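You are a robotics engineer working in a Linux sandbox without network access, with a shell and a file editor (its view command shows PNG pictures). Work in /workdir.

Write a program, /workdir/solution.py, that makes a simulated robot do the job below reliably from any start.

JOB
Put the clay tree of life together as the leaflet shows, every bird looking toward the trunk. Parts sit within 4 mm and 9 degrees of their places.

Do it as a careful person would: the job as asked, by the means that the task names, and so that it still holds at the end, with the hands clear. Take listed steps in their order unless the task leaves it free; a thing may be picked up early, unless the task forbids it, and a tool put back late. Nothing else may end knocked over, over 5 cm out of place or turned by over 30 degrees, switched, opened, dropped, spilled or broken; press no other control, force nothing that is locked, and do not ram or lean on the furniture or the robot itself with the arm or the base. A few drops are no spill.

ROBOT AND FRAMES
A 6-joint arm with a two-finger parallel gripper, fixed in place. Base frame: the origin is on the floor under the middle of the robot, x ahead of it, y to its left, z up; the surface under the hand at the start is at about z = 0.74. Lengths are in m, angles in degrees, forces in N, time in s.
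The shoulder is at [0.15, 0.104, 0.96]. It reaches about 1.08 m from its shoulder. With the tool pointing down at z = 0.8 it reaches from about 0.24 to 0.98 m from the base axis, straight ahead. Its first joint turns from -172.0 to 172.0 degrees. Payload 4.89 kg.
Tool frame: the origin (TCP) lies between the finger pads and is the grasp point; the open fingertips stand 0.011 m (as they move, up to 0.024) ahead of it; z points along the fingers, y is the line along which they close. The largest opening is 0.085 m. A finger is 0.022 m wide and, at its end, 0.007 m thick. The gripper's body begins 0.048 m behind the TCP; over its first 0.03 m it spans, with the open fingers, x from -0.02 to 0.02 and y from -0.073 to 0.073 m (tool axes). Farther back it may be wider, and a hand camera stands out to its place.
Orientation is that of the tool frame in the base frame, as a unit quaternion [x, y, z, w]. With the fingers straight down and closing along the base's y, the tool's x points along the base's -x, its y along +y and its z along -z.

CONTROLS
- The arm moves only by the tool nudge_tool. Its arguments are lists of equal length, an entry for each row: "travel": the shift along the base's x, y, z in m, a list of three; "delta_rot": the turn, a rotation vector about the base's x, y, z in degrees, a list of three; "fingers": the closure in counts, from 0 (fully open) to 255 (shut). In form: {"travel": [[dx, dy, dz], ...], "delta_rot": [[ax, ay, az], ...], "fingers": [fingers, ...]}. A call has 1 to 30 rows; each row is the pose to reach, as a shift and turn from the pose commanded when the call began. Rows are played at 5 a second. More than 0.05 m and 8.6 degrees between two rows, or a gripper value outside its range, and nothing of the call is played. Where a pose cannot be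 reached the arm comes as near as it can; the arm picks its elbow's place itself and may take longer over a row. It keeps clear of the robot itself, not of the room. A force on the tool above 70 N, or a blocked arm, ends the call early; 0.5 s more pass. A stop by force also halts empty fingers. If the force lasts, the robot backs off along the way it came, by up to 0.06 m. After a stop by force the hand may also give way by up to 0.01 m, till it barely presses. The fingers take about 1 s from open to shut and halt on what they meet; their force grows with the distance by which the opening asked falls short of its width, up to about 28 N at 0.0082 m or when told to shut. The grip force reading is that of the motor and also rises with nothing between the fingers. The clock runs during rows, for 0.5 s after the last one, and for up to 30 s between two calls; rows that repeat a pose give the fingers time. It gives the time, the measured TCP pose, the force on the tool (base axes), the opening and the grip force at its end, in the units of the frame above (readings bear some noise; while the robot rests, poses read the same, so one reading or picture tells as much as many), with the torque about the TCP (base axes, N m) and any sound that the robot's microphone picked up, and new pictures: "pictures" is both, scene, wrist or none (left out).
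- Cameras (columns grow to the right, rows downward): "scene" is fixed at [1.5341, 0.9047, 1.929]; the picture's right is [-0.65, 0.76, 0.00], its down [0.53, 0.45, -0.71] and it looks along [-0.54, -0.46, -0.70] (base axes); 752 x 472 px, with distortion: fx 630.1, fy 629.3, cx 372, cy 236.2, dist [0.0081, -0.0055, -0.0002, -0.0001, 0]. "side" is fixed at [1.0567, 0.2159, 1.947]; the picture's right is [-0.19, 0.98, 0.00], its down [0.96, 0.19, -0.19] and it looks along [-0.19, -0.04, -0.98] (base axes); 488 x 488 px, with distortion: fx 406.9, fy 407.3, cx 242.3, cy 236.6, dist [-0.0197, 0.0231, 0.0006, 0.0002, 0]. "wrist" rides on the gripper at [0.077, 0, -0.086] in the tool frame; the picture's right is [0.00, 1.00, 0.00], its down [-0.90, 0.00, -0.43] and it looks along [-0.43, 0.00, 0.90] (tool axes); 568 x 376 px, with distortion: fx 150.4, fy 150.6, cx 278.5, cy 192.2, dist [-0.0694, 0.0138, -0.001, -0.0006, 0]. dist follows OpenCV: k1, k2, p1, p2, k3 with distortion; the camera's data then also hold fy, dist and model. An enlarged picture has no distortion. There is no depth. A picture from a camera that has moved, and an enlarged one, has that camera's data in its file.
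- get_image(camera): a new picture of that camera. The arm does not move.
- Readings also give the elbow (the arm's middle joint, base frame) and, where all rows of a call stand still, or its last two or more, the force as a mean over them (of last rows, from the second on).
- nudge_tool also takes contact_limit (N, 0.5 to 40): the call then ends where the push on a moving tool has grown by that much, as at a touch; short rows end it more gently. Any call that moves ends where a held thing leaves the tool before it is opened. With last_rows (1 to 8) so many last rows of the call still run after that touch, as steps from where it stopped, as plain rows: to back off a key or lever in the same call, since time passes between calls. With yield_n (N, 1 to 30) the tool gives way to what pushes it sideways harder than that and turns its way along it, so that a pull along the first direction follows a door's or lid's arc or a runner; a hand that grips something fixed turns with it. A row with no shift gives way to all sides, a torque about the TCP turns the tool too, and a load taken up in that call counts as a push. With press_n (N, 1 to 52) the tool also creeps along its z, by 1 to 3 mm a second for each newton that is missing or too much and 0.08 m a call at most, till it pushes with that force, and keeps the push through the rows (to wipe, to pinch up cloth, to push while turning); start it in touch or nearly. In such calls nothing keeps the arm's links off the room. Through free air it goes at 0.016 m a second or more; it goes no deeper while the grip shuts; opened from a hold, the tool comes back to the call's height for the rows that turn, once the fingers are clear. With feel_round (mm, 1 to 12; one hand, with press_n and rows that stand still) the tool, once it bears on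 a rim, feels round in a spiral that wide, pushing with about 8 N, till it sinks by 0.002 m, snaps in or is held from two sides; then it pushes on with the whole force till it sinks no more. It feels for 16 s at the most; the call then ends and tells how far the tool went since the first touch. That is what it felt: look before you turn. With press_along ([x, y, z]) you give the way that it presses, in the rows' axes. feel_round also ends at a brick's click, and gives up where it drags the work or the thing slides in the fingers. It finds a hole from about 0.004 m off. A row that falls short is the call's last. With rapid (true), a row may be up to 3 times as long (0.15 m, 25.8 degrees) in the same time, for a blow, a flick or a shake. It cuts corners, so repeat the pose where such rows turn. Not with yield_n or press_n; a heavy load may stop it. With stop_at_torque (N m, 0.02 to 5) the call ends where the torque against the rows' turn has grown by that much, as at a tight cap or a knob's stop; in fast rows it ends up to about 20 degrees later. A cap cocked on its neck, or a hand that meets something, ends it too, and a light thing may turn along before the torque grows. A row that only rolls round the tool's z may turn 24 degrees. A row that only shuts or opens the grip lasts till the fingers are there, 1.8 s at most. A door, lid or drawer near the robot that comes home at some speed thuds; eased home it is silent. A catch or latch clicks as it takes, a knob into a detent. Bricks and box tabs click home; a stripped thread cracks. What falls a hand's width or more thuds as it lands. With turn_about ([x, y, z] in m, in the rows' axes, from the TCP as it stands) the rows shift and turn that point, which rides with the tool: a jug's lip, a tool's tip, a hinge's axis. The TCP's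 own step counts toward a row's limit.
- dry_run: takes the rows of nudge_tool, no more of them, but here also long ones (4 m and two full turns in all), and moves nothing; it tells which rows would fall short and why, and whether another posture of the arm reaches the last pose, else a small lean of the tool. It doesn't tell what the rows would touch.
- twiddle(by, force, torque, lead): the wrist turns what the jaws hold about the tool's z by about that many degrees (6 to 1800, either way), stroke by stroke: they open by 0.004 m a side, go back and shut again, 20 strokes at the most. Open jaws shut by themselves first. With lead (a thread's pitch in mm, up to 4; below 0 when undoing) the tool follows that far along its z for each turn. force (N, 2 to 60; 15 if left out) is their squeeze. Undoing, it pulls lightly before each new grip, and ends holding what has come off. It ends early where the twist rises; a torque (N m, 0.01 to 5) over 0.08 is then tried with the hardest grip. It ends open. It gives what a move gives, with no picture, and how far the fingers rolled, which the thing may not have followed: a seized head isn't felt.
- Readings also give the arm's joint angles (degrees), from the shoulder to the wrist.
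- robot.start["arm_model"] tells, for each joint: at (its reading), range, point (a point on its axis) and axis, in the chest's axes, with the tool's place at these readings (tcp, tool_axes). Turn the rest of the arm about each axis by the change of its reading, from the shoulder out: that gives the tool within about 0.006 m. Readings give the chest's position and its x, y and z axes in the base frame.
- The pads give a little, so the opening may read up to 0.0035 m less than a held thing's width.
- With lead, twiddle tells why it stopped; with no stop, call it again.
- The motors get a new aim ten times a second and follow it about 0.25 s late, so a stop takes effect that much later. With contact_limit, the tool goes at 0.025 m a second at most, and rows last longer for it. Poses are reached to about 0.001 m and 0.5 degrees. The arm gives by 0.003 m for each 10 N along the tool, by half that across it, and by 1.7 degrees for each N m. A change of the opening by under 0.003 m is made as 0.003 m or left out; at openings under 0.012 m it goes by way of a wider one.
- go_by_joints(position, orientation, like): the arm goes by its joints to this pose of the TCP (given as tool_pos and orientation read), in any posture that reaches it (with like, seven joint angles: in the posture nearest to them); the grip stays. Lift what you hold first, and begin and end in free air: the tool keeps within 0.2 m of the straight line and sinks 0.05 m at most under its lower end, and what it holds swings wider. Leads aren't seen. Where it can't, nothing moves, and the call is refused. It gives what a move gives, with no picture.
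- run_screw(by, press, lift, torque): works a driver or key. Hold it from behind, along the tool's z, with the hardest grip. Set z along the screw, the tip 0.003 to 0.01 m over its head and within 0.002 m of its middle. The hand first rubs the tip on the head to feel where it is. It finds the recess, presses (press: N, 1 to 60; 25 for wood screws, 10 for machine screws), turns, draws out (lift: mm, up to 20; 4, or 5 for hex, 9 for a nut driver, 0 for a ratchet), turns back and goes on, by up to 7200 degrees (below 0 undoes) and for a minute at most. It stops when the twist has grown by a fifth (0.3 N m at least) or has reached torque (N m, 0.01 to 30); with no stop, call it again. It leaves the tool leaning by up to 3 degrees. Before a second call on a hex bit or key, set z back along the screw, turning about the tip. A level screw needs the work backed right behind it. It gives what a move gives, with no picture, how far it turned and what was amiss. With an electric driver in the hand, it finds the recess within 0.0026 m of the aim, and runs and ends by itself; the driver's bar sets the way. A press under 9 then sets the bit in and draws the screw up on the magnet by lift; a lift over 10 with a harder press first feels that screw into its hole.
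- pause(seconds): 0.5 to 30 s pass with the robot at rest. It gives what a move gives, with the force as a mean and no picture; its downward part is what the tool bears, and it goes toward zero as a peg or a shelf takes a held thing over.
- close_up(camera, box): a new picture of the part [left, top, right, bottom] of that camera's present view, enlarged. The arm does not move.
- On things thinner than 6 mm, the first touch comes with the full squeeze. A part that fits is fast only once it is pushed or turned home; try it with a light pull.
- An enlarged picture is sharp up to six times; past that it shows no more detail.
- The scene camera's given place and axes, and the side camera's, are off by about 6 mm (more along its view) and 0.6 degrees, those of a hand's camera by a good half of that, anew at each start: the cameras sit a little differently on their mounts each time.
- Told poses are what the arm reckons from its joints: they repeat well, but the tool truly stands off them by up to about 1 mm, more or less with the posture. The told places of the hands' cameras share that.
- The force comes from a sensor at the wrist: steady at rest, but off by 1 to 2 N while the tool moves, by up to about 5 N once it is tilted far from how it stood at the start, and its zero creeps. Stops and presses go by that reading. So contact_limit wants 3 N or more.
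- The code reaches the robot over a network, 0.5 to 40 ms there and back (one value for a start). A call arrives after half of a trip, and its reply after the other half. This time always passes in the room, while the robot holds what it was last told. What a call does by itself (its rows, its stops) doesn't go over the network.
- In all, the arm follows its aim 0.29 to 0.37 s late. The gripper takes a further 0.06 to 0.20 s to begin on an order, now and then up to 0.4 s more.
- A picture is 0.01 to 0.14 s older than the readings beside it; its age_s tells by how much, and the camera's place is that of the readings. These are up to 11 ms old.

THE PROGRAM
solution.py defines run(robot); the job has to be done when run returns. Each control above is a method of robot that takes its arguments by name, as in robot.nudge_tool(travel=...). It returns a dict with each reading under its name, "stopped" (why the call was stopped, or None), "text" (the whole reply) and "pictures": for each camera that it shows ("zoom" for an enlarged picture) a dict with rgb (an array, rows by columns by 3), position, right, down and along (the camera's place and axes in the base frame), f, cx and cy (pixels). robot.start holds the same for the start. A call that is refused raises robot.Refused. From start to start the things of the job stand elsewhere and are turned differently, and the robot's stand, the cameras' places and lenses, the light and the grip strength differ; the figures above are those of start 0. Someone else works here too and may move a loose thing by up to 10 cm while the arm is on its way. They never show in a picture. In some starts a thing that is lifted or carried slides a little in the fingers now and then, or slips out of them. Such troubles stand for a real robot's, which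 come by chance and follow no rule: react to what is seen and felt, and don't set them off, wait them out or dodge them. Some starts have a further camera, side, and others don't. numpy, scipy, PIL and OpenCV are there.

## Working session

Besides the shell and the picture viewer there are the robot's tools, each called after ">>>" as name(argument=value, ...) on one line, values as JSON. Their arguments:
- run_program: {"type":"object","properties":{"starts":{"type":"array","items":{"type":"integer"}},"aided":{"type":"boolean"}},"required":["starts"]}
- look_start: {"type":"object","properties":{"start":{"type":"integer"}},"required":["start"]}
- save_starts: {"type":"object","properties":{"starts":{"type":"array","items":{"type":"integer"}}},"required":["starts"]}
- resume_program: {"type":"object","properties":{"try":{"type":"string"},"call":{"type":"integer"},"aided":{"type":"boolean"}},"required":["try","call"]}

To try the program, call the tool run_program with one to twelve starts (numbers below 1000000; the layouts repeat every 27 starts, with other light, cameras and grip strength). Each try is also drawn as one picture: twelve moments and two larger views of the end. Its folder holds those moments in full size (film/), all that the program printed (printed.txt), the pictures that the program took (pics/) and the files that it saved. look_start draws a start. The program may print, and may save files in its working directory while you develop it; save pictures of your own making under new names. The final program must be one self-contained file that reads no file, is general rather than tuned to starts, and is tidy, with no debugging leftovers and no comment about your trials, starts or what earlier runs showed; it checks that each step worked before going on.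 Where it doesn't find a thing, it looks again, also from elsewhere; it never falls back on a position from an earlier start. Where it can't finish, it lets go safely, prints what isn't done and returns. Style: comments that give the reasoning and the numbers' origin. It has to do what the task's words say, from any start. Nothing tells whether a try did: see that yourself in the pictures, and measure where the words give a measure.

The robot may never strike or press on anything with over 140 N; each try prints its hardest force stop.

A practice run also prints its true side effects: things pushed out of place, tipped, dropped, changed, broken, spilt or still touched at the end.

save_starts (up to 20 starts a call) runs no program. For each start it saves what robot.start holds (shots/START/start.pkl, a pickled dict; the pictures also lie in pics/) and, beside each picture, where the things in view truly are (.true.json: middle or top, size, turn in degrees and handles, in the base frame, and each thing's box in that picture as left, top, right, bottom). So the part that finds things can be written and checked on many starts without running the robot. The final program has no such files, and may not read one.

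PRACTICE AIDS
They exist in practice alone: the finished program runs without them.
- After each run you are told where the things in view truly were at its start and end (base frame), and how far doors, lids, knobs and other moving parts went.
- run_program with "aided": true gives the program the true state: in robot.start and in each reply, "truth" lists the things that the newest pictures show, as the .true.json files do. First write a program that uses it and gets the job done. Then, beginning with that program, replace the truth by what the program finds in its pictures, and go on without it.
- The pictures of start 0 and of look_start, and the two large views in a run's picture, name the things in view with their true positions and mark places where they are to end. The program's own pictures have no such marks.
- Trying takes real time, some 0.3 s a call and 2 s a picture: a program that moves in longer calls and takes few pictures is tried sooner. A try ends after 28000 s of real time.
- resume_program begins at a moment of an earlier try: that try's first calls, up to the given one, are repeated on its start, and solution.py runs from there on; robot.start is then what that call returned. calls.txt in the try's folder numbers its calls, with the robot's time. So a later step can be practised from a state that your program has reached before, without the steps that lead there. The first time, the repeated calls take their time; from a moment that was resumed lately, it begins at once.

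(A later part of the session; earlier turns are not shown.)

```bash
cd /workdir/dev; cat p3_vision.py
```

```text
# ---------------------------------------------------------------------------
# Pictures
# ---------------------------------------------------------------------------

def likeness(hsv, colour):
    """How well pixels (hue, saturation, value) match a named colour, 0 to 1."""
    hue, spread, s_low, s_high, v_low, v_high = np.moveaxis(COLOUR_TABLE[colour], -1, 0)
    h, s, v = np.moveaxis(hsv, -1, 0)
    miss = ((np.maximum(abs(wrap(h - hue)) - spread, 0) / 4) ** 2
            + (np.maximum(np.maximum(s_low - s, s - s_high), 0) / 0.05) ** 2
            + (np.maximum(np.maximum(v_low - v, v - v_high), 0) / 0.1) ** 2)
    return np.exp(-miss / 2)


class View:
    """A picture without distortion, with the camera's pose (x right, y down, z along)."""

    def __init__(self, picture):
        self.rgb = picture['rgb']
        self.f, self.centre = picture['f'], np.array([picture['cx'], picture['cy']])
        if 'dist' in picture:
            lens = lambda fy: np.array([[self.f, 0, picture['cx']], [0, fy, picture['cy']], [0, 0, 1]])
            self.rgb = cv2.undistort(self.rgb, lens(picture['fy']), np.array(picture['dist']), None, lens(self.f))
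        axes = Rotation.from_matrix(np.c_[picture['right'], picture['down'], picture['along']]).as_matrix()
        self.told = pose(picture['position'], axes)
        self.camera = self.told
        self.size = np.array(self.rgb.shape[1::-1])
        self.grey = np.full(3, 160, np.float32)  # the board's colour in this picture
        self.hand = None  # the tool's pose, for a picture of the hand's camera
        self.screens = []  # (shape, pose) of the hand and its load, which hide things

    @property
    def eye(self):
        return self.camera[:3, 3]

    def project(self, points):
        local = apply(inverse(self.camera), points)
        return self.f * local[..., :2] / np.maximum(local[..., 2:], 1e-3) + self.centre

    def rays(self, pixels):
        flat = (np.reshape(pixels, (-1, 2)) - self.centre) / self.f
        return unit(np.c_[flat, np.ones(len(flat))]) @ self.camera[:3, :3].T

    def inside(self, pixels, border=0):
        return np.all((pixels >= border) & (pixels <= self.size - 1 - border), -1)

    def pixel_size(self, point):
        return apply(inverse(self.camera), point)[..., 2] / self.f

    def sample(self, pixels):
        """Colours at a 2D array of pixels, as multiples of the board's grey."""
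        colours = cv2.remap(self.rgb, pixels.astype(np.float32), None, cv2.INTER_LINEAR,
                            borderMode=cv2.BORDER_REPLICATE)
        return colours / self.grey

    def on_plane(self, pixels, height):
        """The points at a height that are seen at these pixels."""
        rays = self.rays(pixels)
        return self.eye + rays * ((height - self.eye[2]) / np.minimum(rays[:, 2:], -0.05))

    def silhouette(self, shape, place, border=0):
        """The pixels that a shape covers, grown by a border (pixels)."""
        mask = np.zeros(self.rgb.shape[:2], np.uint8)
        for points in shape.skins:
            points = apply(place, points)
            points = points[(points - self.eye) @ self.camera[:3, 2] > 10 * MM]
            if len(points) > 2:
                cv2.fillConvexPoly(mask, cv2.convexHull(np.int32(np.round(self.project(points)))), 1)
        return cv2.dilate(mask, np.ones((2 * int(border) + 1,) * 2, np.uint8)) > 0

    def covered(self, rays, depth, others):
        """Which rays meet one of the other (shape, pose) pairs before `depth`."""
        hidden = np.zeros(len(rays), bool)
        for shape, place in others:
            offset = apply(place, shape.centre) - self.eye
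            near = offset @ offset - (rays @ offset) ** 2 < shape.radius ** 2
            if near.any():
                hidden[near] |= shape.cast(place, self.eye, rays[near])[0] < depth[near]
        return hidden


def to_hsv(colours):
    return cv2.cvtColor(colours.astype(np.float32), cv2.COLOR_RGB2HSV)


def pixel_grid(low, high, step):
    return np.stack(np.meshgrid(np.arange(low[0], high[0], step), np.arange(low[1], high[1], step)), -1)


# ---------------------------------------------------------------------------
# Fitting a shape's pose to the edges in pictures
# ---------------------------------------------------------------------------

RING = np.array([(np.cos(a), np.sin(a)) for a in np.arange(12) * np.pi / 6 + 0.2])


def outline(view, shape, place, others, cells=90):
    """Where a view should show borders between colours: pixels, normals, the colours
    on the near and on the far side, and the points on the shape."""
    def cast(pixels):
        return shape.cast(place, view.eye, view.rays(pixels))

    box = view.project(apply(place, shape.points[::5]))
    low, high = np.maximum(box.min(0) - 8, 2), np.minimum(box.max(0) + 8, view.size - 2)
    if np.any(high - low < 8):
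        return None
    step = max(np.sqrt(np.prod(high - low)) / cells, 1.0)
    grid = pixel_grid(low, high, step)
    colour = cast(grid)[1].reshape(grid.shape[:2])
    across, down = colour[:, :-1] != colour[:, 1:], colour[:-1] != colour[1:]
    a, b = np.r_[grid[:, :-1][across], grid[:-1][down]], np.r_[grid[:, 1:][across], grid[1:][down]]
    first = np.r_[colour[:, :-1][across], colour[:-1][down]]
    if len(a) < 8:
        return None
    some = np.unique(np.linspace(0, len(a) - 1, 600).astype(int))
    a, b, first = a[some], b[some], first[some]
    for _ in range(4):
        middle = (a + b) / 2
        same = (cast(middle)[1] == first)[:, None]
        a, b = np.where(same, middle, a), np.where(same, b, middle)
    (depth_a, colour_a), (depth_b, colour_b) = cast(a), cast(b)
    a_near = depth_a < depth_b
    near, far = np.where(a_near, colour_a, colour_b), np.where(a_near, colour_b, colour_a)
    pixels, depth = (a + b) / 2, np.minimum(depth_a, depth_b)
    # A ring of rays gives the border's normal and weeds out corners and slivers.
    around = cast(pixels[:, None] + RING * np.clip(step, 1.5, 2.5))[1].reshape(len(pixels), -1)
    is_near, is_far = around == near[:, None], around == far[:, None]
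    normals = (is_far * 1.0 - is_near) @ RING
    keep = (np.linalg.norm(normals, axis=1) > 6.8) & ((is_near | is_far).all(1))
    normals = unit(normals)
    for side in (-3, 3):
        keep &= ~view.covered(view.rays(pixels + side * normals), depth + MM, others)
    if keep.sum() < 8:
        return None
    points = view.eye + view.rays(pixels) * depth[:, None]
    return pixels[keep], normals[keep], near[keep], far[keep], points[keep]


def find_edges(view, pixels, normals, near, far, span):
    """Along each normal, the offset (pixels) and quality of the step from the near
    colour to the far one. A colour of -1 stands for any background."""
    step = max(0.5, span / 16)
    side = max(int(round(2.0 / step)), 1)
    along = np.arange(-span - 2 * side * step, span + 2.01 * side * step, step)
    line = pixels[:, None] + normals[:, None] * along[:, None]
    tangent = normals[:, None, ::-1] * (1, -1)
    colours = sum(view.sample(line + k * tangent) for k in (-1, 0, 1)) / 3
    hsv = to_hsv(colours)
    like_near = likeness(hsv, near[:, None])
    tinted = COLOUR_TABLE[near, 1] < 180
    like_far = np.where(far[:, None] >= 0, likeness(hsv, far[:, None]), 1 - 0.7 * like_near * tinted[:, None])
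    # Changes of tint count double: shadows change only the brightness.
    colours = 2 * colours - colours.mean(2, keepdims=True)
    colours = cv2.GaussianBlur(colours, (0, 1), 0.7 / step)
    slope = np.linalg.norm(np.gradient(colours, step, axis=1), axis=2)
    fits = (0.08 + np.roll(like_near, side, 1)) * (0.08 + np.roll(like_far, -side, 1))
    peak = (slope >= np.roll(slope, 1, 1)) & (slope > np.roll(slope, -1, 1)) & (abs(along) <= span)
    quality = peak * fits * slope / (slope + 0.05) * (slope > 0.015) * view.inside(line, 1)
    best = np.clip(np.argmax(quality / (1 + (along / span) ** 2), 1), 1, len(along) - 2)
    rows = np.arange(len(best))
    before, at, after = (slope[rows, best + k] for k in (-1, 0, 1))
    fine = np.clip((after - before) / np.maximum(2 * (2 * at - before - after), 1e-9), -0.5, 0.5)
    return along[best] + fine * step, quality[rows, best]


class Edges:
    """Edges found in one view. Each spans a plane with the eye, in which its point of the
    shape has to lie: so the pose follows from distances between points and planes."""

    def __init__(self, view, shape, place, others, span):
        self.view, self.count = view, 0
        found = outline(view, shape, place, others)
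        if found is None:
            return
        pixels, normals, near, far, points = found
        self.pixel = np.maximum(view.pixel_size(points), 1e-5)
        span = float(np.clip(span / np.median(self.pixel), 2.5, 40))
        offset, self.quality = find_edges(view, pixels, normals, near, far, span)
        seen = pixels + normals * offset[:, None]
        self.planes = unit(np.cross(view.rays(seen), view.rays(seen + normals[:, ::-1] * (1, -1))))
        self.local = apply(inverse(place), points)
        self.span, self.count = span * self.pixel, len(pixels)

    def misses(self, place):
        points = apply(place, self.local)
        return points, ((points - self.view.eye) * self.planes).sum(1)

    def weights(self, miss, tight):
        """Tukey weights. An edge is good to half a pixel or 0.15 mm, and as errors run
        along whole borders a view counts as no more than 40 separate edges."""
        noise = np.maximum(0.5 * self.pixel, 0.15 * MM)
        cut = np.maximum(self.span * tight, 3 * noise)
        robust = np.maximum(1 - (miss / cut) ** 2, 0) ** 2
        return robust * np.minimum(self.quality / 0.5, 1) / noise ** 2 * min(1, 40 / self.count)

    def agreeing(self, place):
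        close = abs(self.misses(place)[1]) < np.maximum(1.2 * self.pixel, 0.4 * MM)
        return np.sum(close & (self.quality > 0.12))


def moved(place, step):
    """A pose after a shift (m) and a turn about its own origin (radians), in base axes."""
    return pose(place[:3, 3] + step[:3], rotation(np.degrees(step[3:])) @ place[:3, :3])


def difference(a, b):
    return np.r_[a[:3, 3] - b[:3, 3], np.radians(rotation_vector(a[:3, :3] @ b[:3, :3].T))]


def trust(shift, tilt, axes=np.eye(3)):
    """The information matrix of a belief good to `shift` (mm) along, and `tilt` (degrees)
    about, the given axes."""
    frame = np.kron(np.eye(2), axes[:3, :3])
    spread = np.r_[np.ones(3) * shift * MM, np.radians(np.ones(3) * tilt)]
    return frame @ np.diag(spread ** -2) @ frame.T


class Fit:
    def __init__(self, place, info, agreement, count):
        self.place, self.info, self.agreement, self.count = place, info, agreement, count


def fit(shape, place, views, others=(), spans=(4, 2, 1), prior=None, info=None):
    """Refines a pose, searching ever closer (spans, mm) round the outline. `prior` and
    `info` hold what is known beforehand. `agreement` is the share of edges that match."""
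    prior = place if prior is None else prior
    info = trust(20, 15) if info is None else info
    found, total = [], info
    for span in spans:
        found = [Edges(v, shape, place, list(others) + v.screens, span * MM) for v in views]
        found = [e for e in found if e.count]
        for tight in (1.5, 1.0, 0.6, 0.4, 0.3):
            total, pull = info.copy(), info @ difference(prior, place)
            for edges in found:
                points, miss = edges.misses(place)
                rows = np.c_[edges.planes, np.cross(points - place[:3, 3], edges.planes)]
                weighted = rows.T * edges.weights(miss, tight)
                total += weighted @ rows
                pull -= weighted @ miss
            place = moved(place, np.linalg.solve(total, pull))
    count = sum(e.count for e in found)
    return Fit(place, total, sum(e.agreeing(place) for e in found) / max(count, 1), count)


def calibrate(shape, place, views, correction):
    """Fits one thing and the error of the hand camera's mount to many views of that thing.
    The mount is told to about 4 mm (more along the view) and 0.4 degrees: that is the prior."""
    for span in (6, 4, 2, 1):
        for view in views:
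            view.camera = view.told @ correction
        found = [Edges(v, shape, place, v.screens, span * MM) for v in views]
        found = [e for e in found if e.count]
        seen = [e.planes @ e.view.camera[:3, :3] for e in found]
        for tight in (1.5, 1.0, 0.6, 0.4, 0.3):
            total = np.zeros((12, 12))
            total[:6, :6], total[6:, 6:] = trust(50, (0.1, 0.1, 20)), trust((4, 4, 10), 0.4)
            error = np.r_[0, 0, 0, np.radians(swing(place[:3, 2], Z)), difference(np.eye(4), correction)]
            pull = total @ error
            for edges, planes in zip(found, seen):
                view = edges.view
                view.camera = view.told @ correction
                edges.planes = planes @ view.camera[:3, :3].T
                points, miss = edges.misses(place)
                rows = np.c_[edges.planes, np.cross(points - place[:3, 3], edges.planes), -planes,
                             -np.cross(points - view.eye, edges.planes) @ view.camera[:3, :3]]
                weighted = rows.T * edges.weights(miss, tight)
                total += weighted @ rows
                pull -= weighted @ miss
            step = np.linalg.solve(total, pull)
            place, correction = moved(place, step[:6]), correction @ moved(np.eye(4), step[6:])
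    for view in views:
        view.camera = view.told @ correction
    return place, correction
```

```bash
cd /workdir/dev; cat p5_scene.py
```

```text
# ---------------------------------------------------------------------------
# What is on the table, and finding it in pictures
# ---------------------------------------------------------------------------

class Thing:
    def __init__(self, kind, place):
        self.kind, self.shape, self.place = kind, kind.shape, place
        self.slot = None  # where it sits on the tree, once it does
        self.doubtful = False  # whether it needs a closer look before it is taken
        self.views = []  # such closer looks
        self.shifts = 0  # how often it has been moved about on the board

    @property
    def centre(self):
        return apply(self.place, self.shape.centre)

    @property
    def tilt(self):
        return angle(self.place[:3, 2], Z)

    @property
    def stands(self):
        return self.tilt < 2 + 2 * self.kind.lean


def upright(place):
    """The pose with its z axis swung to the vertical."""
    return pose(place[:3, 3], rotation(swing(place[:3, 2], Z)) @ place[:3, :3])


def highest(results):
    """The best of some (merit, pose) pairs."""
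    return max(results, key=lambda result: result[0], default=(0, None))


class Clues:
    """How much each pixel of a view speaks for (up to 1) or against (-0.5) each colour.
    A colour that the board or the table has too counts for little."""

    def __init__(self, view, screens):
        self.view = view
        hsv = to_hsv(view.rgb / view.grey)
        self.like = np.array([likeness(hsv, colour) for colour in range(len(COLOURS))])
        ground = self.like[[COLOUR_NAMES.index('board'), COLOUR_NAMES.index('wood')]].max(0)
        self.votes = self.like * (1.5 - 0.7 * ground) - 0.5
        self.open = np.ones(ground.shape, bool)
        for shape, place in screens + view.screens:
            self.open &= ~view.silhouette(shape, place, 2)
        self.open[[0, -1]] = self.open[:, [0, -1]] = False

    def claim(self, shape, place):
        """Takes the pixels that a known thing explains out of the search."""
        own = self.like[np.unique(shape.colour[:-1])].max(0) > 0.2
        own = np.uint8(self.view.silhouette(shape, place, 2) & own)
        self.open &= cv2.dilate(own, np.ones((3, 3), np.uint8)) == 0  # with its blurred border

    def spots(self, colour, size, height):
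        """(strength, pixel) of the blobs of a colour that are about `size` in radius."""
        view = self.view
        sigma = size / view.pixel_size(view.on_plane(view.size / 2, height)[0])
        shrink = max(sigma / 4, 1)
        paint = np.float32(np.maximum(self.votes[colour], 0) * self.open)
        paint = cv2.resize(paint, None, fx=1 / shrink, fy=1 / shrink, interpolation=cv2.INTER_AREA)
        blob = cv2.GaussianBlur(paint, (0, 0), sigma / shrink) - cv2.GaussianBlur(paint, (0, 0), 2.5 * sigma / shrink)
        rows, columns = np.nonzero((blob == cv2.dilate(blob, np.ones((9, 9), np.uint8))) & (blob > 0.03))
        return [(blob[r, c], (np.array([c, r]) + 0.5) * shrink) for r, c in zip(rows, columns)]

    def tally(self, shape, place, shifts):
        """For each shift of the shape: the mean vote for its colours, and the share of it in sight."""
        view, centre = self.view, apply(place, shape.centre)
        if not view.inside(view.project(centre), -0.7 * shape.radius / view.pixel_size(centre)):
            return np.zeros((2, len(shifts)))
        box = view.project(apply(place, shape.points[::9]))
        low, high = box.min(0), box.max(0) + 1
        pixels = pixel_grid(low, high, np.sqrt(np.prod(high - low)) / 22).reshape(-1, 2)
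        colour = shape.cast(place, view.eye, view.rays(pixels))[1]
        at = pixels[colour >= 0] + (view.project(centre + shifts) - view.project(centre))[:, None]
        x, y = np.moveaxis(np.clip(np.round(at), 0, view.size - 1).astype(int), -1, 0)
        seen = self.open[y, x]
        return np.array([(self.votes[colour[colour >= 0], y, x] * seen).sum(1), seen.sum(1)]) / max(x.shape[1], 1)


def colour_match(shape, place, clues, reach=0.0):
    """The best mean vote within `reach` of a pose, and the pose that gets it."""
    steps = np.linspace(-reach, reach, 13 if reach else 1)
    shifts = np.array([(x, y, 0) for x in steps for y in steps])
    votes, seen = sum(c.tally(shape, place, shifts) for c in clues)
    score = votes / np.maximum(seen, 0.8)
    return score.max(), shifted(place, shifts[score.argmax()])


@functools.lru_cache(None)
def attitudes(kind, standing):
    """The ways in which a part may stand or lie, in steps of about 10 mm at its rim."""
    step = min(20, np.degrees(10 * MM / kind.shape.radius))
    if standing:
        return [turn(Z, spin) for spin in np.arange(0, kind.symmetry or step, step)]
    points = kind.shape.points - kind.shape.points.mean(0)
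    rests = [turn(X, 180)] if kind.name == 'cup' else []
    for spin in np.arange(0, kind.symmetry or 1, 180 if 'bough' in kind.name else 45):
        # On its side it comes to rest where its middle is lowest.
        leans = [turn(X, lean) @ turn(Z, spin) for lean in range(70, 112, 3)]
        rests.append(max(leans, key=lambda lean: apply(lean, points)[:, 2].min()))
    return [turn(Z, yaw) @ rest for rest in rests for yaw in np.arange(0, 360, step)]


class Scene:
    def __init__(self, board):
        self.board, self.leaflet, self.things = board, None, []
        self.held = None  # the thing in the fingers, which is not among the things meanwhile
        self.phantoms = []  # chance matches that a closer look did not bear out
        self.caution = 0.0  # further room for the arm's links, once one of them has touched something

    @property
    def level(self):
        return self.board[2, 3]

    @property
    def foot(self):
        return next((thing for thing in self.things if thing.kind.name == 'foot'), None)

    def over_board(self, points, inset=0.0):
        return np.all(abs(apply(inverse(self.board), points)[..., :2]) < BOARD_HALF - inset, -1)

    def on_table(self, point):
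        """Whether a point is over the table round the board, and not behind the leaflet."""
        (x, y, _), (along, behind, _) = (apply(inverse(place), point) for place in (self.board, self.leaflet))
        return abs(x) < 0.7 and -0.2 < y < 0.4 and not (abs(along) < 0.23 and behind > 0.01)

    def ground(self, points, inset=0.0):
        return self.level - BOARD_THICKNESS * ~self.over_board(points, inset)

    def rested(self, shape, place):
        """The pose raised or lowered until the shape touches the board or the table."""
        points = apply(place, shape.points)
        return shifted(place, -Z * (points[:, 2] - self.ground(points, 2 * MM)).min())

    def screens(self):
        return [] if self.leaflet is None else [(LEAFLET, self.leaflet)]

    def shapes(self, *skip):
        """(shape, pose) of everything that stands on the board or the table."""
        return ([(t.shape, t.place) for t in self.things if t not in skip] + self.screens()
                + [(shape, self.board @ place) for shape, place in FITTINGS])

    def later(self, gone, new=()):
        """A scene as it would be without some things and with others."""
        scene = copy.copy(self)
        scene.things = [thing for thing in self.things if thing not in gone] + list(new)
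        return scene

    def loose(self, kind=None):
        return [t for t in self.things if t.slot is None and t.kind.holds and kind in (None, t.kind)]

    def neighbours(self, things):
        """The other loose things within the hand's span of these, the nearest first."""
        def distance(other):
            points = apply(other.place, other.shape.points[::9])
            return min(np.linalg.norm(points - thing.centre, axis=1).min() for thing in things)

        return sorted((t for t in self.loose() if t not in things and distance(t) < 0.075), key=distance)

    def settle(self, kind, place, views, others, spans, standing):
        """Fits a part that rests on the ground, which fixes its distance from the camera."""
        info = trust((20, 20, 0.3), (kind.lean, kind.lean, 20)) if standing else trust((20, 20, 1.5), 15)
        for span in spans:
            prior = self.rested(kind.shape, upright(place) if standing else place)
            start = pose(prior[:3, 3], place[:3, :3]) if standing else place
            found = fit(kind.shape, start, views, others, (span,), prior, info)
            place = found.place
        return found

    def judge(self, kind, place, clues, others, spans, standing):
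        """(merit, pose) after a fit. The merit adds up matching edges and colours: a true
        part gets about 0.8 to 1.4, a chance match under 0.7."""
        shape, found = kind.shape, self.settle(kind, place, [c.view for c in clues], others, spans, standing)
        centre = apply(found.place, shape.centre)
        for thing in self.things:  # two things cannot fill the same space
            if np.linalg.norm(apply(thing.place, thing.shape.points) - centre, axis=1).min() < 5 * MM:
                return 0, None
        edges = found.agreement * min(1, found.count / 120)
        return edges + colour_match(shape, found.place, clues)[0] / 2, found.place

    def identify(self, kind, guesses, clues, standing):
        """The best (merit, pose) near the guessed poses. Colours narrow them down for the fit."""
        shape, others = kind.shape, self.shapes()
        ranked = [colour_match(shape, guess, clues, max(12 * MM, kind.spot)) for guess in guesses]
        ranked.sort(key=lambda r: -r[0])
        spans = (shape.radius / MM / 25 + 2, 3, 2)
        best = highest(self.judge(kind, place, clues, others, spans, standing)
                       for score, place in ranked[:3 if standing else 6] if score > max(0.12, ranked[0][0] - 0.15))
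        if standing and 0.3 < best[0] < 1 and kind.name != 'foot':  # perhaps it leans on something
            leaning = self.judge(kind, best[1], clues, others, (8, 6, 4, 3, 2), False)
            best = leaning if leaning[0] > best[0] + 0.15 else best
        return best

    def guesses(self, kind, colour, view, pixel, standing):
        """Poses in which a part shows the middle of its patch of this colour at the pixel."""
        shape = kind.shape
        patch = np.vstack([points for points, c in zip(shape.skins, shape.colour) if c == colour]).mean(0)
        for attitude in attitudes(kind, standing):
            offset, lowest = apply(attitude, patch), apply(attitude, shape.points[::3])[:, 2].min()
            for level in (self.level, self.level - BOARD_THICKNESS):
                place = shifted(attitude, view.on_plane(pixel, level - lowest + offset[2])[0] - offset)
                centre = apply(place, shape.centre)
                if level in (self.ground(centre, 15 * MM), self.ground(centre, -10 * MM)):
                    yield place

    def seeds(self, kind, clues, near):
        """The strongest spots of a part's key colours that lie on the table, no two together."""
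        height = self.level + kind.shape.centre[2] * 0.7
        spots = [(strength, colour, c.view, pixel) for c in clues for colour in kind.keys
                 for strength, pixel in c.spots(colour, kind.spot, height)]
        seeds, taken = [], []
        for _, colour, view, pixel in sorted(spots, key=lambda s: -s[0]):
            point = view.on_plane(pixel, height)[0]
            if not (self.over_board(point) if kind.name == 'foot' else self.on_table(point)):
                continue
            if near is not None and np.linalg.norm((point - near)[:2]) > kind.shape.radius + 25 * MM:
                continue
            if all(np.linalg.norm(point - other) > 2 * kind.spot + 4 * MM for other in taken):
                seeds.append((colour, view, pixel))
                taken.append(point)
        return seeds[:3 + 3 * len(kind.keys)]

    def find_one(self, kind, clues, near=None):
        """The best (merit, pose) of a kind among the unclaimed pixels. Most parts stand,
        so other attitudes are tried only if no spot is a good standing one."""
        seeds, best = self.seeds(kind, clues, near), (0, None)
        for standing in (True, False)[:1 if kind.name == 'foot' else 2]:
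            for seed in seeds[:None if standing else 5]:
                found = self.identify(kind, list(self.guesses(kind, *seed, standing)), clues, standing)
                best = highest([best, found])
                if best[0] > 1.15:
                    break
            if best[0] > 1 and Thing(kind, best[1]).stands:
                break
        return best

    def clues(self, views):
        """Clues in which the known things have claimed their pixels."""
        clues = [Clues(view, self.screens()) for view in views]
        for thing, c in itertools.product(self.things + self.phantoms, clues):
            c.claim(thing.shape, thing.place)
        return clues

    def missing(self):
        known = [thing.kind for thing in self.things + [self.held] if thing]
        return [kind for kind in KINDS.values() for _ in range(kind.count - known.count(kind))]

    def search(self, views, kinds):
        """Adds a part of each of these kinds, if one can be seen in the views."""
        clues = self.clues(views)
        for kind in kinds:
            merit, place = self.find_one(kind, clues)
            if merit > 0.68:
                thing = Thing(kind, place)
                # One view cannot tell the attitude of a part that lies, nor its level at the board's edge.
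                thing.doubtful = merit < 0.8 or not thing.stands or not self.over_board(place[:3, 3], 8 * MM)
                self.things.append(thing)
                for c in clues:
                    c.claim(kind.shape, place)

    def has_vanished(self, thing, views):
        """Whether a thing's place is in sight, and shows neither its edges nor its colours."""
        clues = [Clues(view, self.screens()) for view in views]
        for c, other in itertools.product(clues, self.things):
            if other is not thing and other.slot and not thing.slot:
                c.open &= ~c.view.silhouette(other.shape, other.place)
        seen = sum(c.tally(thing.shape, thing.place, np.zeros((1, 3)))[1, 0] for c in clues)
        edges = fit(thing.shape, thing.place, views, self.shapes(thing), (2,), info=trust(1, 2)).agreement
        merit = edges + colour_match(thing.shape, thing.place, clues, 1.5 * MM)[0] / 2
        return seen > 0.5 and merit < (0.35 if thing.slot else 0.45)

    def has_stranger(self, view, point):
        """Whether something coloured is on the board near a point where nothing should be."""
        hsv = to_hsv(view.rgb / view.grey)
        odd = (hsv[..., 1] > 0.3) & (hsv[..., 2] > 0.2) & view.silhouette(HAND_ROOM, pose(point))
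        odd &= view.silhouette(BOARD, self.board) & ~view.silhouette(BOARD_RIM, self.board)
        pixel = view.pixel_size(point)
        for shape, place in self.shapes() + view.screens:
            odd &= ~view.silhouette(shape, place, 5 * MM / pixel + 2)
        odd = cv2.morphologyEx(np.uint8(odd), cv2.MORPH_OPEN, np.ones((3, 3), np.uint8))
        return odd.sum() * (pixel / MM) ** 2 > 80  # mm^2; the least part shows about 150


def find_board(views, level, shoulder):
    """(merit, rough pose) of the board: the rectangle in the arm's reach that is grey inside and has
    wood around it, on a map of the table's plane with 6 mm cells. A perfect match would get 2."""
    cell, half = 6 * MM, 230
    grid = pixel_grid((-half, -half), (half + 1, half + 1), 1) * cell
    points = np.dstack([grid + shoulder[:2], np.full(grid.shape[:2], level)])
    grey, wood, weight = np.zeros((3,) + grid.shape[:2], np.float32)
    for view in views:
        pixels = view.project(points)
        colours = view.sample(pixels)
        hue, _, value = np.moveaxis(to_hsv(colours), -1, 0)
        warmth = 1 - colours[..., 2] / np.maximum(value, 0.01)  # under any cast the board has little of it
        seen, pale = view.inside(pixels, 2) & (value > 0.35), np.clip((0.24 - warmth) / 0.06, -1, 1)
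        grey += seen * pale
        wood += seen * np.where(abs(hue - 30) < 16, -pale, -np.maximum(pale, 0))
        weight += seen
    maps, size = np.dstack([grey, wood]) / np.maximum(weight, 1)[..., None], np.int32(np.round(2 * BOARD_HALF / cell))
    in_reach = abs(np.linalg.norm(grid, axis=2) - 0.65) < 0.3

    def best_at(yaw):
        matrix = cv2.getRotationMatrix2D((half, half), float(yaw), 1)
        turned = cv2.warpAffine(maps, matrix, in_reach.shape)
        inner, outer = (cv2.boxFilter(turned, -1, tuple(size + extra), normalize=False) for extra in (0, 8))
        score = in_reach * (inner[..., 0] / size.prod() + (outer - inner)[..., 1] / ((size + 8).prod() - size.prod()))
        row, column = np.unravel_index(score.argmax(), score.shape)
        middle = (cv2.invertAffineTransform(matrix) @ (column, row, 1) - half) * cell + shoulder[:2]
        return score.max(), pose((*middle, level)) @ turn(Z, yaw)

    merit, board = highest(best_at(yaw) for yaw in np.arange(0, 180, 1.5))
    return merit, board @ turn(Z, 180 * (board[:2, 1] @ (board[:3, 3] - shoulder)[:2] > 0))  # y toward the robot


def board_grey(views, board):
    return np.median(np.vstack([view.rgb[view.silhouette(BOARD, board)] for view in views]), 0).astype(np.float32)


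def find_leaflet(views, board):
    """The best fit of the leaflet along the board's near edge."""
    info = trust((50, 20, 0.3), (0.05, 0.05, 3), board)
    fits = [fit(LEAFLET, board @ pose((x, 0.197, -0.009)), views, (), (25, 12, 5), info=info)
            for x in np.arange(-0.2, 0.21, 0.04)]
    return max(fits, key=lambda found: found.agreement)


def tenon_direction(foot, views):
    """The foot's leaves repeat every 30 degrees. Of these six ways, the tenon lies in the
    one whose edges and creases show the strongest shading."""
    probe = Shape(tenon('clay', 0, 43, 18, 12, 16) + block('wood', (-8, -5, 58), (8, 5, 59.05)))

    def shading(place):
        steps = []
        for view in views:
            found = outline(view, probe, place, view.screens)
            if found is not None:
                pixels, normals = found[:2]
                near, far = view.sample(np.array([pixels - 2 * normals, pixels + 2 * normals]))
                steps.append(np.minimum(abs(near - far).sum(1), 0.4).mean())
        return sum(steps)

    return max((foot @ turn(Z, spin) for spin in range(0, 180, 30)), key=shading)
```

```bash
cd /workdir/dev; cat p6_plan.py p7_arm.py
```

```text
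# ---------------------------------------------------------------------------
# Planning: clearances, routes, viewpoints and grasps
# ---------------------------------------------------------------------------

LIFT = 90 * MM  # clears the tallest loose part (79 mm), wherever it may have been moved to
SNUG = 1.5 * MM  # the least clearance accepted beside the fingers


class Room:
    """Clearances between the robot and the things in a scene."""

    CAP = 22 * MM  # more room than this is all the same

    def __init__(self, scene, shoulder, *skip):
        self.scene, self.shoulder = scene, shoulder
        shapes = scene.shapes(*skip)
        # The leaflet is measured less well than the parts, so a copy 3 mm before it pads it.
        shapes += [(shape, place @ pose((0, -2 * MM, 2 * MM))) for shape, place in scene.screens()]
        self.cloud = np.vstack([apply(place, shape.points) for shape, place in shapes]).astype(np.float32)
        self.cloud = self.cloud[np.argsort(-self.cloud[:, 2])]
        self.depths, self.known = -self.cloud[:, 2], {}

    def above(self, height):
        return self.cloud[:np.searchsorted(self.depths, np.float32(-height))]

    def around(self, shape, place):
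        """The points that come near a shape's box, in the shape's frame."""
        points = self.above(apply(place, shape.centre + CORNERS * (shape.high - shape.centre))[:, 2].min() - self.CAP)
        local = apply(np.float32(inverse(place)), points)
        x, y, z = (abs(local - shape.centre) < shape.high - shape.centre + self.CAP).T
        return local[x & y & z]

    def for_arm(self, posture):
        """The links' clearance. As their model is rough, the last 15 mm count for a third."""
        gaps = [posture.links[4:, :, 2].min() - 0.045 - self.scene.level]
        for (start, end), radii in zip(posture.links, posture.RADII + self.scene.caution):
            points = self.above(min(start[2], end[2]) - radii[0] - self.CAP - 10 * MM) - start
            share = np.clip(points @ (end - start) / np.sum((end - start) ** 2), 0, 1)
            distances = np.sqrt(((points - share[:, None] * (end - start)) ** 2).sum(1))
            gaps.append((distances - np.interp(share, (0, 1), radii)).min(initial=1))
        return max(min(gaps) - 10 * MM, min(gaps) / 3)

    def clearance(self, tool, opening, held=None):
        """The least clearance at a pose. `held` is the shape in the hand and its pose in the tool frame."""
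        hand = hand_shape(round(opening / MM))
        corners = apply(tool, hand.corners)
        # The ground's level is well known, and brushing it does no harm: it gets 2 mm of grace.
        gap = min((corners[:, 2] - self.scene.ground(corners, -3 * MM)).min() + 2 * MM, self.CAP)
        if gap > 0:
            gap = min(gap, hand.gap(self.around(hand, tool)))
        if gap > 0:
            gap = min(gap, self.for_arm(Posture(tool, self.shoulder)))
        if gap > 0 and held:
            shape, points = held[0], self.around(held[0], tool @ held[1])
            outside = np.maximum(np.maximum(shape.low - points, points - shape.high), 0)
            gap = min(gap, np.linalg.norm(outside, axis=1).min(initial=1))
        return gap

    def at(self, tool, opening, held=None):
        """The clearance at a pose to work in: below 0 if the arm cannot take it with ease."""
        return self.clearance(tool, opening, held) if Posture(tool, self.shoulder).valid else -1

    def along(self, tool, opening, way):
        """The least clearance between a pose and the end of a shift from it."""
        key = np.round(np.r_[tool[:3].ravel(), opening, way] * 2000).astype(int).tobytes()
            gap = self.CAP
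            for share in (0, 1, 0.1, 0.22, 0.38, 0.56, 0.77):
                if gap >= SNUG:
                    gap = min(gap, self.at(shifted(tool, way * share), opening))
            self.known[key] = gap

    def lowest(self, tool, opening, held=None):
        """The height over the board of the lowest point of the hand and its load."""
        heights = [apply(tool, hand_shape(round(opening / MM)).corners)[:, 2].min()]
        heights += [apply(tool @ held[1], held[0].points[::5])[:, 2].min()] if held else []
        return min(heights) - self.scene.level

    def arches(self, start, goal, opening, held):
        """Free paths of closely spaced poses from start to goal, the lowest first. The joints move
        evenly, which keeps them in range, while the path is raised: by lifting the shoulder,
        which suits a stretched arm, or straight up, which suits a folded one."""
        first, last = (Posture(tool, self.shoulder).angles for tool in (start, goal))
        ends = [0.7 * self.clearance(tool, opening, held) - 0.5 * MM for tool in (start, goal)]
        floor = min([self.lowest(tool, opening, held) for tool in (start, goal)] + [LIFT]) - 6 * MM
        share = np.linspace(0, 1, 121)[:, None]
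        level, arch = first + (last - first) * share ** 2 * (3 - 2 * share), np.sin(np.pi * share)
        for degrees, metres in ((0, 0), (2, 0), (5, 0), (9, 0), (0, 0.08), (14, 0), (0, 0.14), (20, 0),
                                (0, 0.2), (28, 0), (0, 0.28), (38, 0), (50, 0)):
            path = [shifted(tool_at(angles, self.shoulder), rise)
                    for angles, rise in zip(level - arch * (0, degrees, 0, 0, 0, 0), arch * Z * metres)]
            if metres and not all(Posture(tool, self.shoulder).valid for tool in path[10:-10:10]):
                continue
            gone = np.cumsum([0] + [np.dot(apart(a, b), (1, 2 * MM)) for a, b in zip(path, path[1:])])
            # Near its ends a path may be as tight as they are.
            need = np.minimum(np.minimum(ends[0] + 0.15 * gone, ends[1] + 0.15 * (gone[-1] - gone)), 20 * MM)
            checks = np.unique(gone // (15 * MM), return_index=True)[1][1:]
            if all(self.lowest(path[i], opening, held) > floor
                   and self.clearance(path[i], opening, held) > max(need[i], 0) for i in checks[np.argsort(checks % 7)]):
                yield path

    def routes(self, start, goal, opening, held):
        """Free paths from start to goal, if need be by way of poses above or behind both ends."""
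        def ways(tool):
            yield tool
            least = min(self.clearance(tool, opening, held), SNUG) - 0.1 * MM
            back = unit(Z + unit(self.shoulder - tool[:3, 3]))
            for way in (0.05 * Z, 0.13 * Z, -0.08 * tool[:3, 2], 0.1 * back):
                if (self.at(shifted(tool, way), opening, held) > SNUG and
                        all(self.clearance(shifted(tool, way * k / 5), opening, held) > least for k in range(1, 5))):
                    yield shifted(tool, way)

        for first in ways(start):
            for last in ways(goal):
                for path in self.arches(first, last, opening, held):
                    yield path + [goal]

    def viewpoints(self, point, distance, azimuth, zenith, camera, opening):
        """Tool poses from which the point is in sight, nearest to a wanted direction first.
        The point is put 18 degrees off the tool's axis: there the fingers do not hide it."""
        options = [(abs(turned) / 45 + abs(lean - zenith) / 15 + 2 * abs(scale - 1), turned, lean, scale)
                   for turned in range(-165, 181, 15) for lean in range(5, 61, 5) for scale in (1, 1.2, 1.45)]
        for _, turned, lean, scale in sorted(options):
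            frame = rotation(Z * (azimuth + turned + 180))
            axes, toward_eye = frame @ rotation(Y * (18 - lean)) @ DOWN, frame @ rotation(Y * -lean) @ Z
            tool = pose(point + toward_eye * distance * scale - axes @ camera, axes)
            if self.lowest(tool, opening) > LIFT and self.at(tool, opening) > 15 * MM:
                yield tool


class Grasp:
    """A pose of the tool in a part's frame. The tool is turned by `azimuth` about the part's
    axis and pitched about its own y; a pitch above 0 raises the camera's side."""

    def __init__(self, shape, hold, azimuth, pitch, depth, aside, cost):
        height, _, width, _, _, self.manner = hold
        axes = rotation(Z * azimuth) @ rotation(Y * pitch) @ DOWN
        self.shape, self.width, self.azimuth, self.pitch, self.cost = shape, width * MM, azimuth, pitch, cost
        self.tool = pose(Z * height * MM - axes @ (aside * MM, 0, tip_length(self.width) - depth * MM), axes)
        # On the tree the camera has to look down on the joint, not along the bough.
        self.for_tree = self.manner == FIRM and -15 <= pitch <= 40

    @property
    def overlap(self):
        """How far the fingers reach along the part, from its nearest point to their tips."""
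        return tip_length(self.width) - apply(inverse(self.tool), self.shape.points)[:, 2].min()

    def holds_at(self, width):
        """Whether the fingers, shut to this width, may have the part as planned."""
        return 0.7 * self.width - MM < width < self.opening - 6 * MM

    def opening(self):
        """The opening that passes the part with 4.5 mm to spare on each side; None if the
        hand would meet the part anywhere but at the hold."""
        points = apply(inverse(self.tool), self.shape.points)
        if self.manner != SWIVEL:
            shut = hand_shape(round(self.width / MM) + 3)
            return self.width + 9 * MM if shut.gap(points) > 0.5 * MM else None
        x, y = abs(points[:, :2].T)
        passed = (points[:, 2] < tip_length(self.width)) & (x < 30 * MM) & (y < self.width / 2 + 16 * MM)
        return max(2 * y[passed].max(), self.width) + 9 * MM


@functools.lru_cache(None)
def grasps(kind, sideways=False):
    """All grasps of a kind, the best first: along its axis, or across it to shift a part that
    lies, and in the middle of the pads. A corner of the pads keeps a pitched hand off the ground."""
    found = []
    for hold in kind.holds:
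        _, depth, _, directions, cost, manner = hold
        azimuths = sorted({(side * d + back) % 360 for d in directions for side in (1, -1) for back in (0, 180)})
        leans = range(-70, 71, 10)
        pitches = [(0, lean) for lean in leans]
        if sideways:
            pitches = [(side, lean) for side in (90, -90) for lean in leans if manner != SWIVEL]
        for azimuth, (side, lean) in itertools.product(azimuths, pitches):
            pads = [(depth, 0, 0)]
            if sideways or abs(lean) > 15:
                pads += [(4, 0, 0.4), (4, 4, 0.6), (4, -4, 0.6), (3, 7.5, 1), (3, -7.5, 1)]
            found += [Grasp(kind.shape, hold, azimuth, side + lean, deep, aside, cost + abs(lean) / 30 + extra)
                      for deep, aside, extra in pads]
    return sorted(found, key=lambda grasp: grasp.cost)


class Move:
    """How a thing gets to a goal pose: the grasp, and the way out of its present place."""

    def __init__(self, cost, thing, grasp, way, goal):
        self.cost, self.thing, self.grasp, self.way, self.goal = cost, thing, grasp, way, goal


def crowding(gap):
    """The cost of a clearance; none from 4 mm on."""
    return np.inf if gap < SNUG else max(4 - gap / MM, 0) * 0.6


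class Planner:
    """Plans moves of one thing."""

    def __init__(self, scene, shoulder, thing):
        self.scene, self.shoulder, self.thing = scene, shoulder, thing
        self.with_it, self.without = Room(scene, shoulder), Room(scene, shoulder, thing)

    def access(self, grasp):
        """(cost, way) of getting at the thing: from straight above or, if something hangs
        over it, along the fingers."""
        if self.thing is self.scene.held:
            return 0, Z * LIFT
        tool = self.thing.place @ grasp.tool
        if not Posture(tool, self.shoulder).valid or grasp.opening is None:
            return np.inf, None
        shut = self.without.at(tool, grasp.width)
        ways = [(0, Z * (LIFT + self.scene.level - self.scene.ground(self.thing.centre, 10 * MM)))]
        if shut < SNUG:
            return np.inf, None
        if angle(tool[:3, 2], -Z) > 15:
            ways.append((2, 0.11 * unit(Z * 0.2 - tool[:3, 2])))
        for extra, way in ways:
            gap = min(shut, self.with_it.along(tool, grasp.opening, way))
            held = (self.thing.shape, inverse(grasp.tool))
            if gap >= SNUG and self.without.at(shifted(tool, way), grasp.width, held) > SNUG:
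                return extra + crowding(gap), way
        return np.inf, None

    def best(self, options, goals, rise=lambda grasp: LIFT, limit=np.inf):
        """The cheapest move, or None. `goals` gives the (cost, pose) pairs open to a grasp."""
        best = None
        for grasp in options:
            if grasp.cost >= limit:
                break
            cost, way = self.access(grasp)
            if way is None:
                continue
            roll = Posture(self.thing.place @ grasp.tool, self.shoulder).angles[5]
            cost += grasp.cost + abs(roll) / 900
            for extra, goal in goals(grasp):
                tool = goal @ grasp.tool
                total = cost + extra + abs(Posture(tool, self.shoulder).angles[5] - roll) / 900
                if total < limit:
                    gap = self.without.along(tool, grasp.opening, Z * rise(grasp))
                    total += crowding(min(gap, self.without.at(tool, grasp.width)) if gap >= SNUG else gap)
                if total < limit:
                    best, limit = Move(total, self.thing, grasp, way, goal), total - 0.05
        return best

    def onto_tree(self, slot):
        """A move straight into the slot. The goal is given as a pose on the tree as it stands."""
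        kind, seat = self.thing.kind, slot.seat()
        outward = (seat - self.scene.foot.place)[:3, 3] * (slot.lever > 0)

        def goals(grasp):
            first = 0 if kind.symmetry else -grasp.azimuth  # a round part goes on with the fingers beside the bough
            places = [seat @ turn(Z, first + back) for back in range(0, 360, kind.symmetry or 180)]
            # From the trunk's side the camera sees less of the joint.
            return [(0.3 * ((place @ grasp.tool)[:2, 0] @ outward[:2] < 0), place) for place in places]

        return self.best([g for g in grasps(kind) if g.for_tree], goals, lambda grasp: hover_height(kind, grasp), 3.5)

    def free_spots(self, radius, count):
        """Places on the board with room all round, in easy reach even when the tree stands complete."""
        points = apply(self.scene.board, np.insert(pixel_grid((-0.38, -0.12), (0.39, 0.13), 0.02).reshape(-1, 2), 2, 0, 1))
        free = self.footprints.query(points[:, :2])[0]
        x, y, _ = abs(apply(inverse(self.scene.foot.place), points).T)
        beside_tree = np.hypot(np.maximum(x - 0.15, 0), y)
        reach = np.linalg.norm((points - self.shoulder)[:, :2], axis=1)
        merit = (np.minimum(free - radius, 0.05) + np.minimum(beside_tree, 0.13) / 2 - np.maximum(reach - 0.72, 0) / 3
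                 - np.linalg.norm(points - self.thing.centre, axis=1) / 50)
        spots = []
        for i in np.argsort(-merit):
            if (free[i] > radius + 12 * MM and beside_tree[i] > 0.065 and len(spots) < count
                    and all(np.linalg.norm(points[i] - other) > 0.07 for other in spots)
                    and self.in_the_end.for_arm(Posture(pose(points[i] + Z * 0.03, DOWN), self.shoulder)) > SNUG):
                spots.append(points[i])
        return spots

    def in_the_end(self):
        root = Slot('foot', None, 0, 0, 0)
        root.thing = self.scene.foot
        tree = [Thing(slot.kind, slot.seat()) for slot in leaflet_steps(root)]
        return Room(self.scene.later(self.scene.things, tree), self.shoulder)

    def footprints(self):
        return cKDTree(self.without.cloud[::3, :2])

    def places(self, attitude):
        """(cost, pose) pairs for the thing in this attitude at the free spots, turned every way.
        A bough is too long for a free circle, so there its whole outline is tried."""
        shape, found = self.thing.shape, []
        points = apply(attitude, shape.points)
        middle = np.r_[apply(attitude, shape.centre)[:2], points[:, 2].min()]
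        radius = np.linalg.norm((points - middle)[:, :2], axis=1).max()
        long = radius > 0.1
        for rank, spot in enumerate(self.free_spots(0.02, 8) if long else self.free_spots(round(radius, 3), 4)):
            for yaw in range(0, 360, 15 if long else 45):
                place = pose(spot) @ turn(Z, yaw) @ shifted(attitude, -middle)
                if not long or self.footprints.query(apply(place, shape.points[::7])[:, :2])[0].min() > 12 * MM:
                    found.append((rank / 10, place))
        return found

    def onto_board(self):
        """A move that stands the thing upright at a free spot, to be taken anew from there."""
        goals = functools.lru_cache(None)(lambda azimuth: self.places(turn(Z, -azimuth)))
        return self.best(grasps(self.thing.kind), lambda grasp: goals(grasp.azimuth))

    def out_of_hand(self, move):
        """A move that ends a broken-off one at a free spot."""
        return self.best([move.grasp], lambda grasp: self.places(pose(axes=move.goal[:3, :3])))

    def turned_over_board(self):
        """A move that lays a lying thing down again where, and turned so that, it can be stood up."""
        thing = self.thing
        for _, goal in self.places(pose(axes=thing.place[:3, :3]))[:16]:
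            move = self.best(grasps(thing.kind, True), lambda grasp: [(0, goal)])
            if move:
                there = Thing(thing.kind, goal)
                if Planner(self.scene.later([thing], [there]), self.shoulder, there).onto_board():
                    return move
        return None

    def grasp_cost(self, limit):
        """The cost of the cheapest way to take hold of the thing, up to a limit."""
        for grasp in grasps(self.thing.kind):
            if grasp.cost < limit:
                limit = min(limit, grasp.cost + self.access(grasp)[0])
        return limit


def hover_height(kind, grasp):
    """How far over its seat a part waits: above its neighbours (45 mm), and so high that
    the fingers are clear of it when they come back there."""
    return max(52 * MM, kind.shape.high[2] - apply(grasp.tool, Z * tip_length(grasp.width))[2] + 14 * MM)


# ---------------------------------------------------------------------------
# Driving the arm
# ---------------------------------------------------------------------------

class Mishap(Exception):
    """A step went wrong in a way that a new look and a new try may mend."""


class Arm:
    ROW_TURN = 7  # degrees; a row may turn 8.6
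    LEG = 17  # rows to a leg, so that no call turns the tool by more than 120 degrees

    def __init__(self, robot):
        self.robot, start = robot, robot.start
        self.note(start)
        self.aim, self.closure, self.has_leant = self.tool, 0, False
        self.shoulder = np.add(start['chest position'], start['arm_model']['point'][0])
        self.lens = start['pictures'].get('wrist') or robot.get_image(camera='wrist')['pictures']['wrist']
        self.mount = inverse(self.tool) @ View(self.lens).told
        self.correction = np.eye(4)  # the error of the camera's mount
        self.grey = np.full(3, 160, np.float32)

    def note(self, reply):
        self.tool = pose(reply['tool_pos'], Rotation.from_quat(reply['orientation']).as_matrix())
        self.width, self.force = reply['width'], np.array(reply['contact_force'])

    def rows(self, poses):
        """Rows count from the pose last commanded. That is not told, so `aim` tracks it."""
        turns = [np.zeros(3)]
        for place in poses:  # past half a turn, the rotation vector has to go on growing
            short = rotation_vector(place[:3, :3] @ self.aim[:3, :3].T)
            turns.append(min(short, short - 360 * unit(short), key=lambda v: np.linalg.norm(v - turns[-1])))
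        return dict(travel=[(place[:3, 3] - self.aim[:3, 3]).tolist() for place in poses],
                    delta_rot=[turned.tolist() for turned in turns[1:]], fingers=[self.closure] * len(poses))

    def can_follow(self, path):
        """Whether a path is in reach and clear of the robot's own body."""
        some = [path[i] for i in np.unique(np.linspace(0, len(path) - 1, 30).astype(int))]
        try:
            return 'would fall short' not in self.robot.dry_run(**self.rows(some))['text']
        except self.robot.Refused:
            return False

    def play(self, poses, **options):
        """Sends one call, and returns why it stopped early or None."""
        try:
            reply = self.robot.nudge_tool(**self.rows(poses), **options)
        except self.robot.Refused as refusal:
            self.aim = self.tool
            raise Mishap(f'a move was refused: {refusal}')
        self.note(reply)
        distance, turned = apart(poses[-1], self.tool)
        stopped = reply['stopped'] or ('it fell short' if distance > 10 * MM or turned > 4 else None)
        self.aim = self.tool if stopped else between(poses[-1], self.tool, 0.3)  # drawn toward the readings
        if 'leant on' in reply['text'] and not self.has_leant:
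            self.has_leant = True
            raise Mishap('the arm touched something')
        return stopped

    def follow(self, path, pace=0.04):
        """Moves through free air, `pace` metres to a row, easing in and out and settling at the end."""
        path = [self.aim] + list(path)
        gone = np.cumsum([0] + [max(d / pace, a / self.ROW_TURN, 1e-6) for d, a in map(apart, path, path[1:])])
        legs = np.linspace(0, gone[-1], int(gone[-1] // self.LEG) + 2)
        for start, end in zip(legs, legs[1:]):
            count = int(np.ceil(end - start)) + 2
            speeds = np.minimum(np.minimum(np.arange(1, count + 1), np.arange(count, 0, -1)), 3)
            marks = np.interp(start + (end - start) * np.cumsum(speeds) / speeds.sum(), gone, range(len(path)))
            below = np.minimum(marks.astype(int), len(path) - 2)
            rows = [between(path[i], path[i + 1], mark - i) for i, mark in zip(below, marks)]
            stopped = self.play(rows + rows[-1:] * (2 if end == legs[-1] else 0))
            if stopped:
                raise Mishap(f'a move was stopped: {stopped}')

    def feel(self, goal, step, limit):
        """Goes straight to a pose in short rows; returns why it stopped, as at a touch of `limit` N."""
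        start = self.aim
        count = int(np.ceil(apart(start, goal)[0] / step + 0.01))
        rows = [between(start, goal, (i + 1) / count) for i in range(count)] + [goal]
        for first in range(0, len(rows), 30):
            stopped = self.play(rows[first:first + 30], contact_limit=limit)
            if stopped:
                return stopped
        return None

    def home_in(self, goal):
        """Gets to a pose within 0.4 mm sideways if it can. The joints stick over steps under
        about 1 mm, so a miss is mended by going up and coming anew."""
        self.follow([goal], 0.015)
        for _ in range(3):
            if np.linalg.norm((self.tool - goal)[:2, 3]) > 0.4 * MM:
                self.follow([shifted(goal, Z * 6 * MM), goal], 0.005)

    def prepare_fingers(self, opening):
        """Sets the opening that the fingers take during the next move; 0 is the hardest grip."""
        self.closure = int(np.interp(opening / MM, WIDTHS, CLOSURES))

    def move_fingers(self, opening):
        self.prepare_fingers(opening)
        self.play([self.aim] * 2)

    def look(self, points, load=None):
        """An enlarged picture from the hand's camera that takes in these points."""
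        lens, size = self.lens, np.array(self.lens['rgb'].shape[1::-1])
        local = apply(inverse(self.tool @ self.mount @ self.correction), points)
        local = np.c_[np.clip(local[:, :2] / np.maximum(local[:, 2:], 0.02), -1.3, 1.3), np.ones(len(local))]
        matrix = np.array([[lens['f'], 0, lens['cx']], [0, lens['fy'], lens['cy']], [0, 0, 1]])
        pixels = cv2.projectPoints(local, np.zeros(3), np.zeros(3), matrix, np.array(lens['dist'], float))[0][:, 0]
        middle = np.clip((pixels.max(0) + pixels.min(0)) / 2, 20, size - 20)
        half = np.maximum(np.ptp(pixels, axis=0), size / 6) / 2  # past six times it shows no more
        box = np.r_[np.maximum(middle - half, 0), np.minimum(middle + half, size)]
        view = View(self.robot.close_up(camera='wrist', box=[int(round(edge)) for edge in box])['pictures']['zoom'])
        # The camera's told place strays from the tool's by up to 1 mm. As the tool is
        # steered by its own readings, the camera is placed by these too.
        view.hand, view.told = self.tool, self.tool @ self.mount
        view.camera, view.grey = view.told @ self.correction, self.grey
        view.screens = [(hand_shape(round(self.width / MM)), view.hand)]
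        view.screens += [(load[0], view.hand @ load[1])] if load else []
        return view
```

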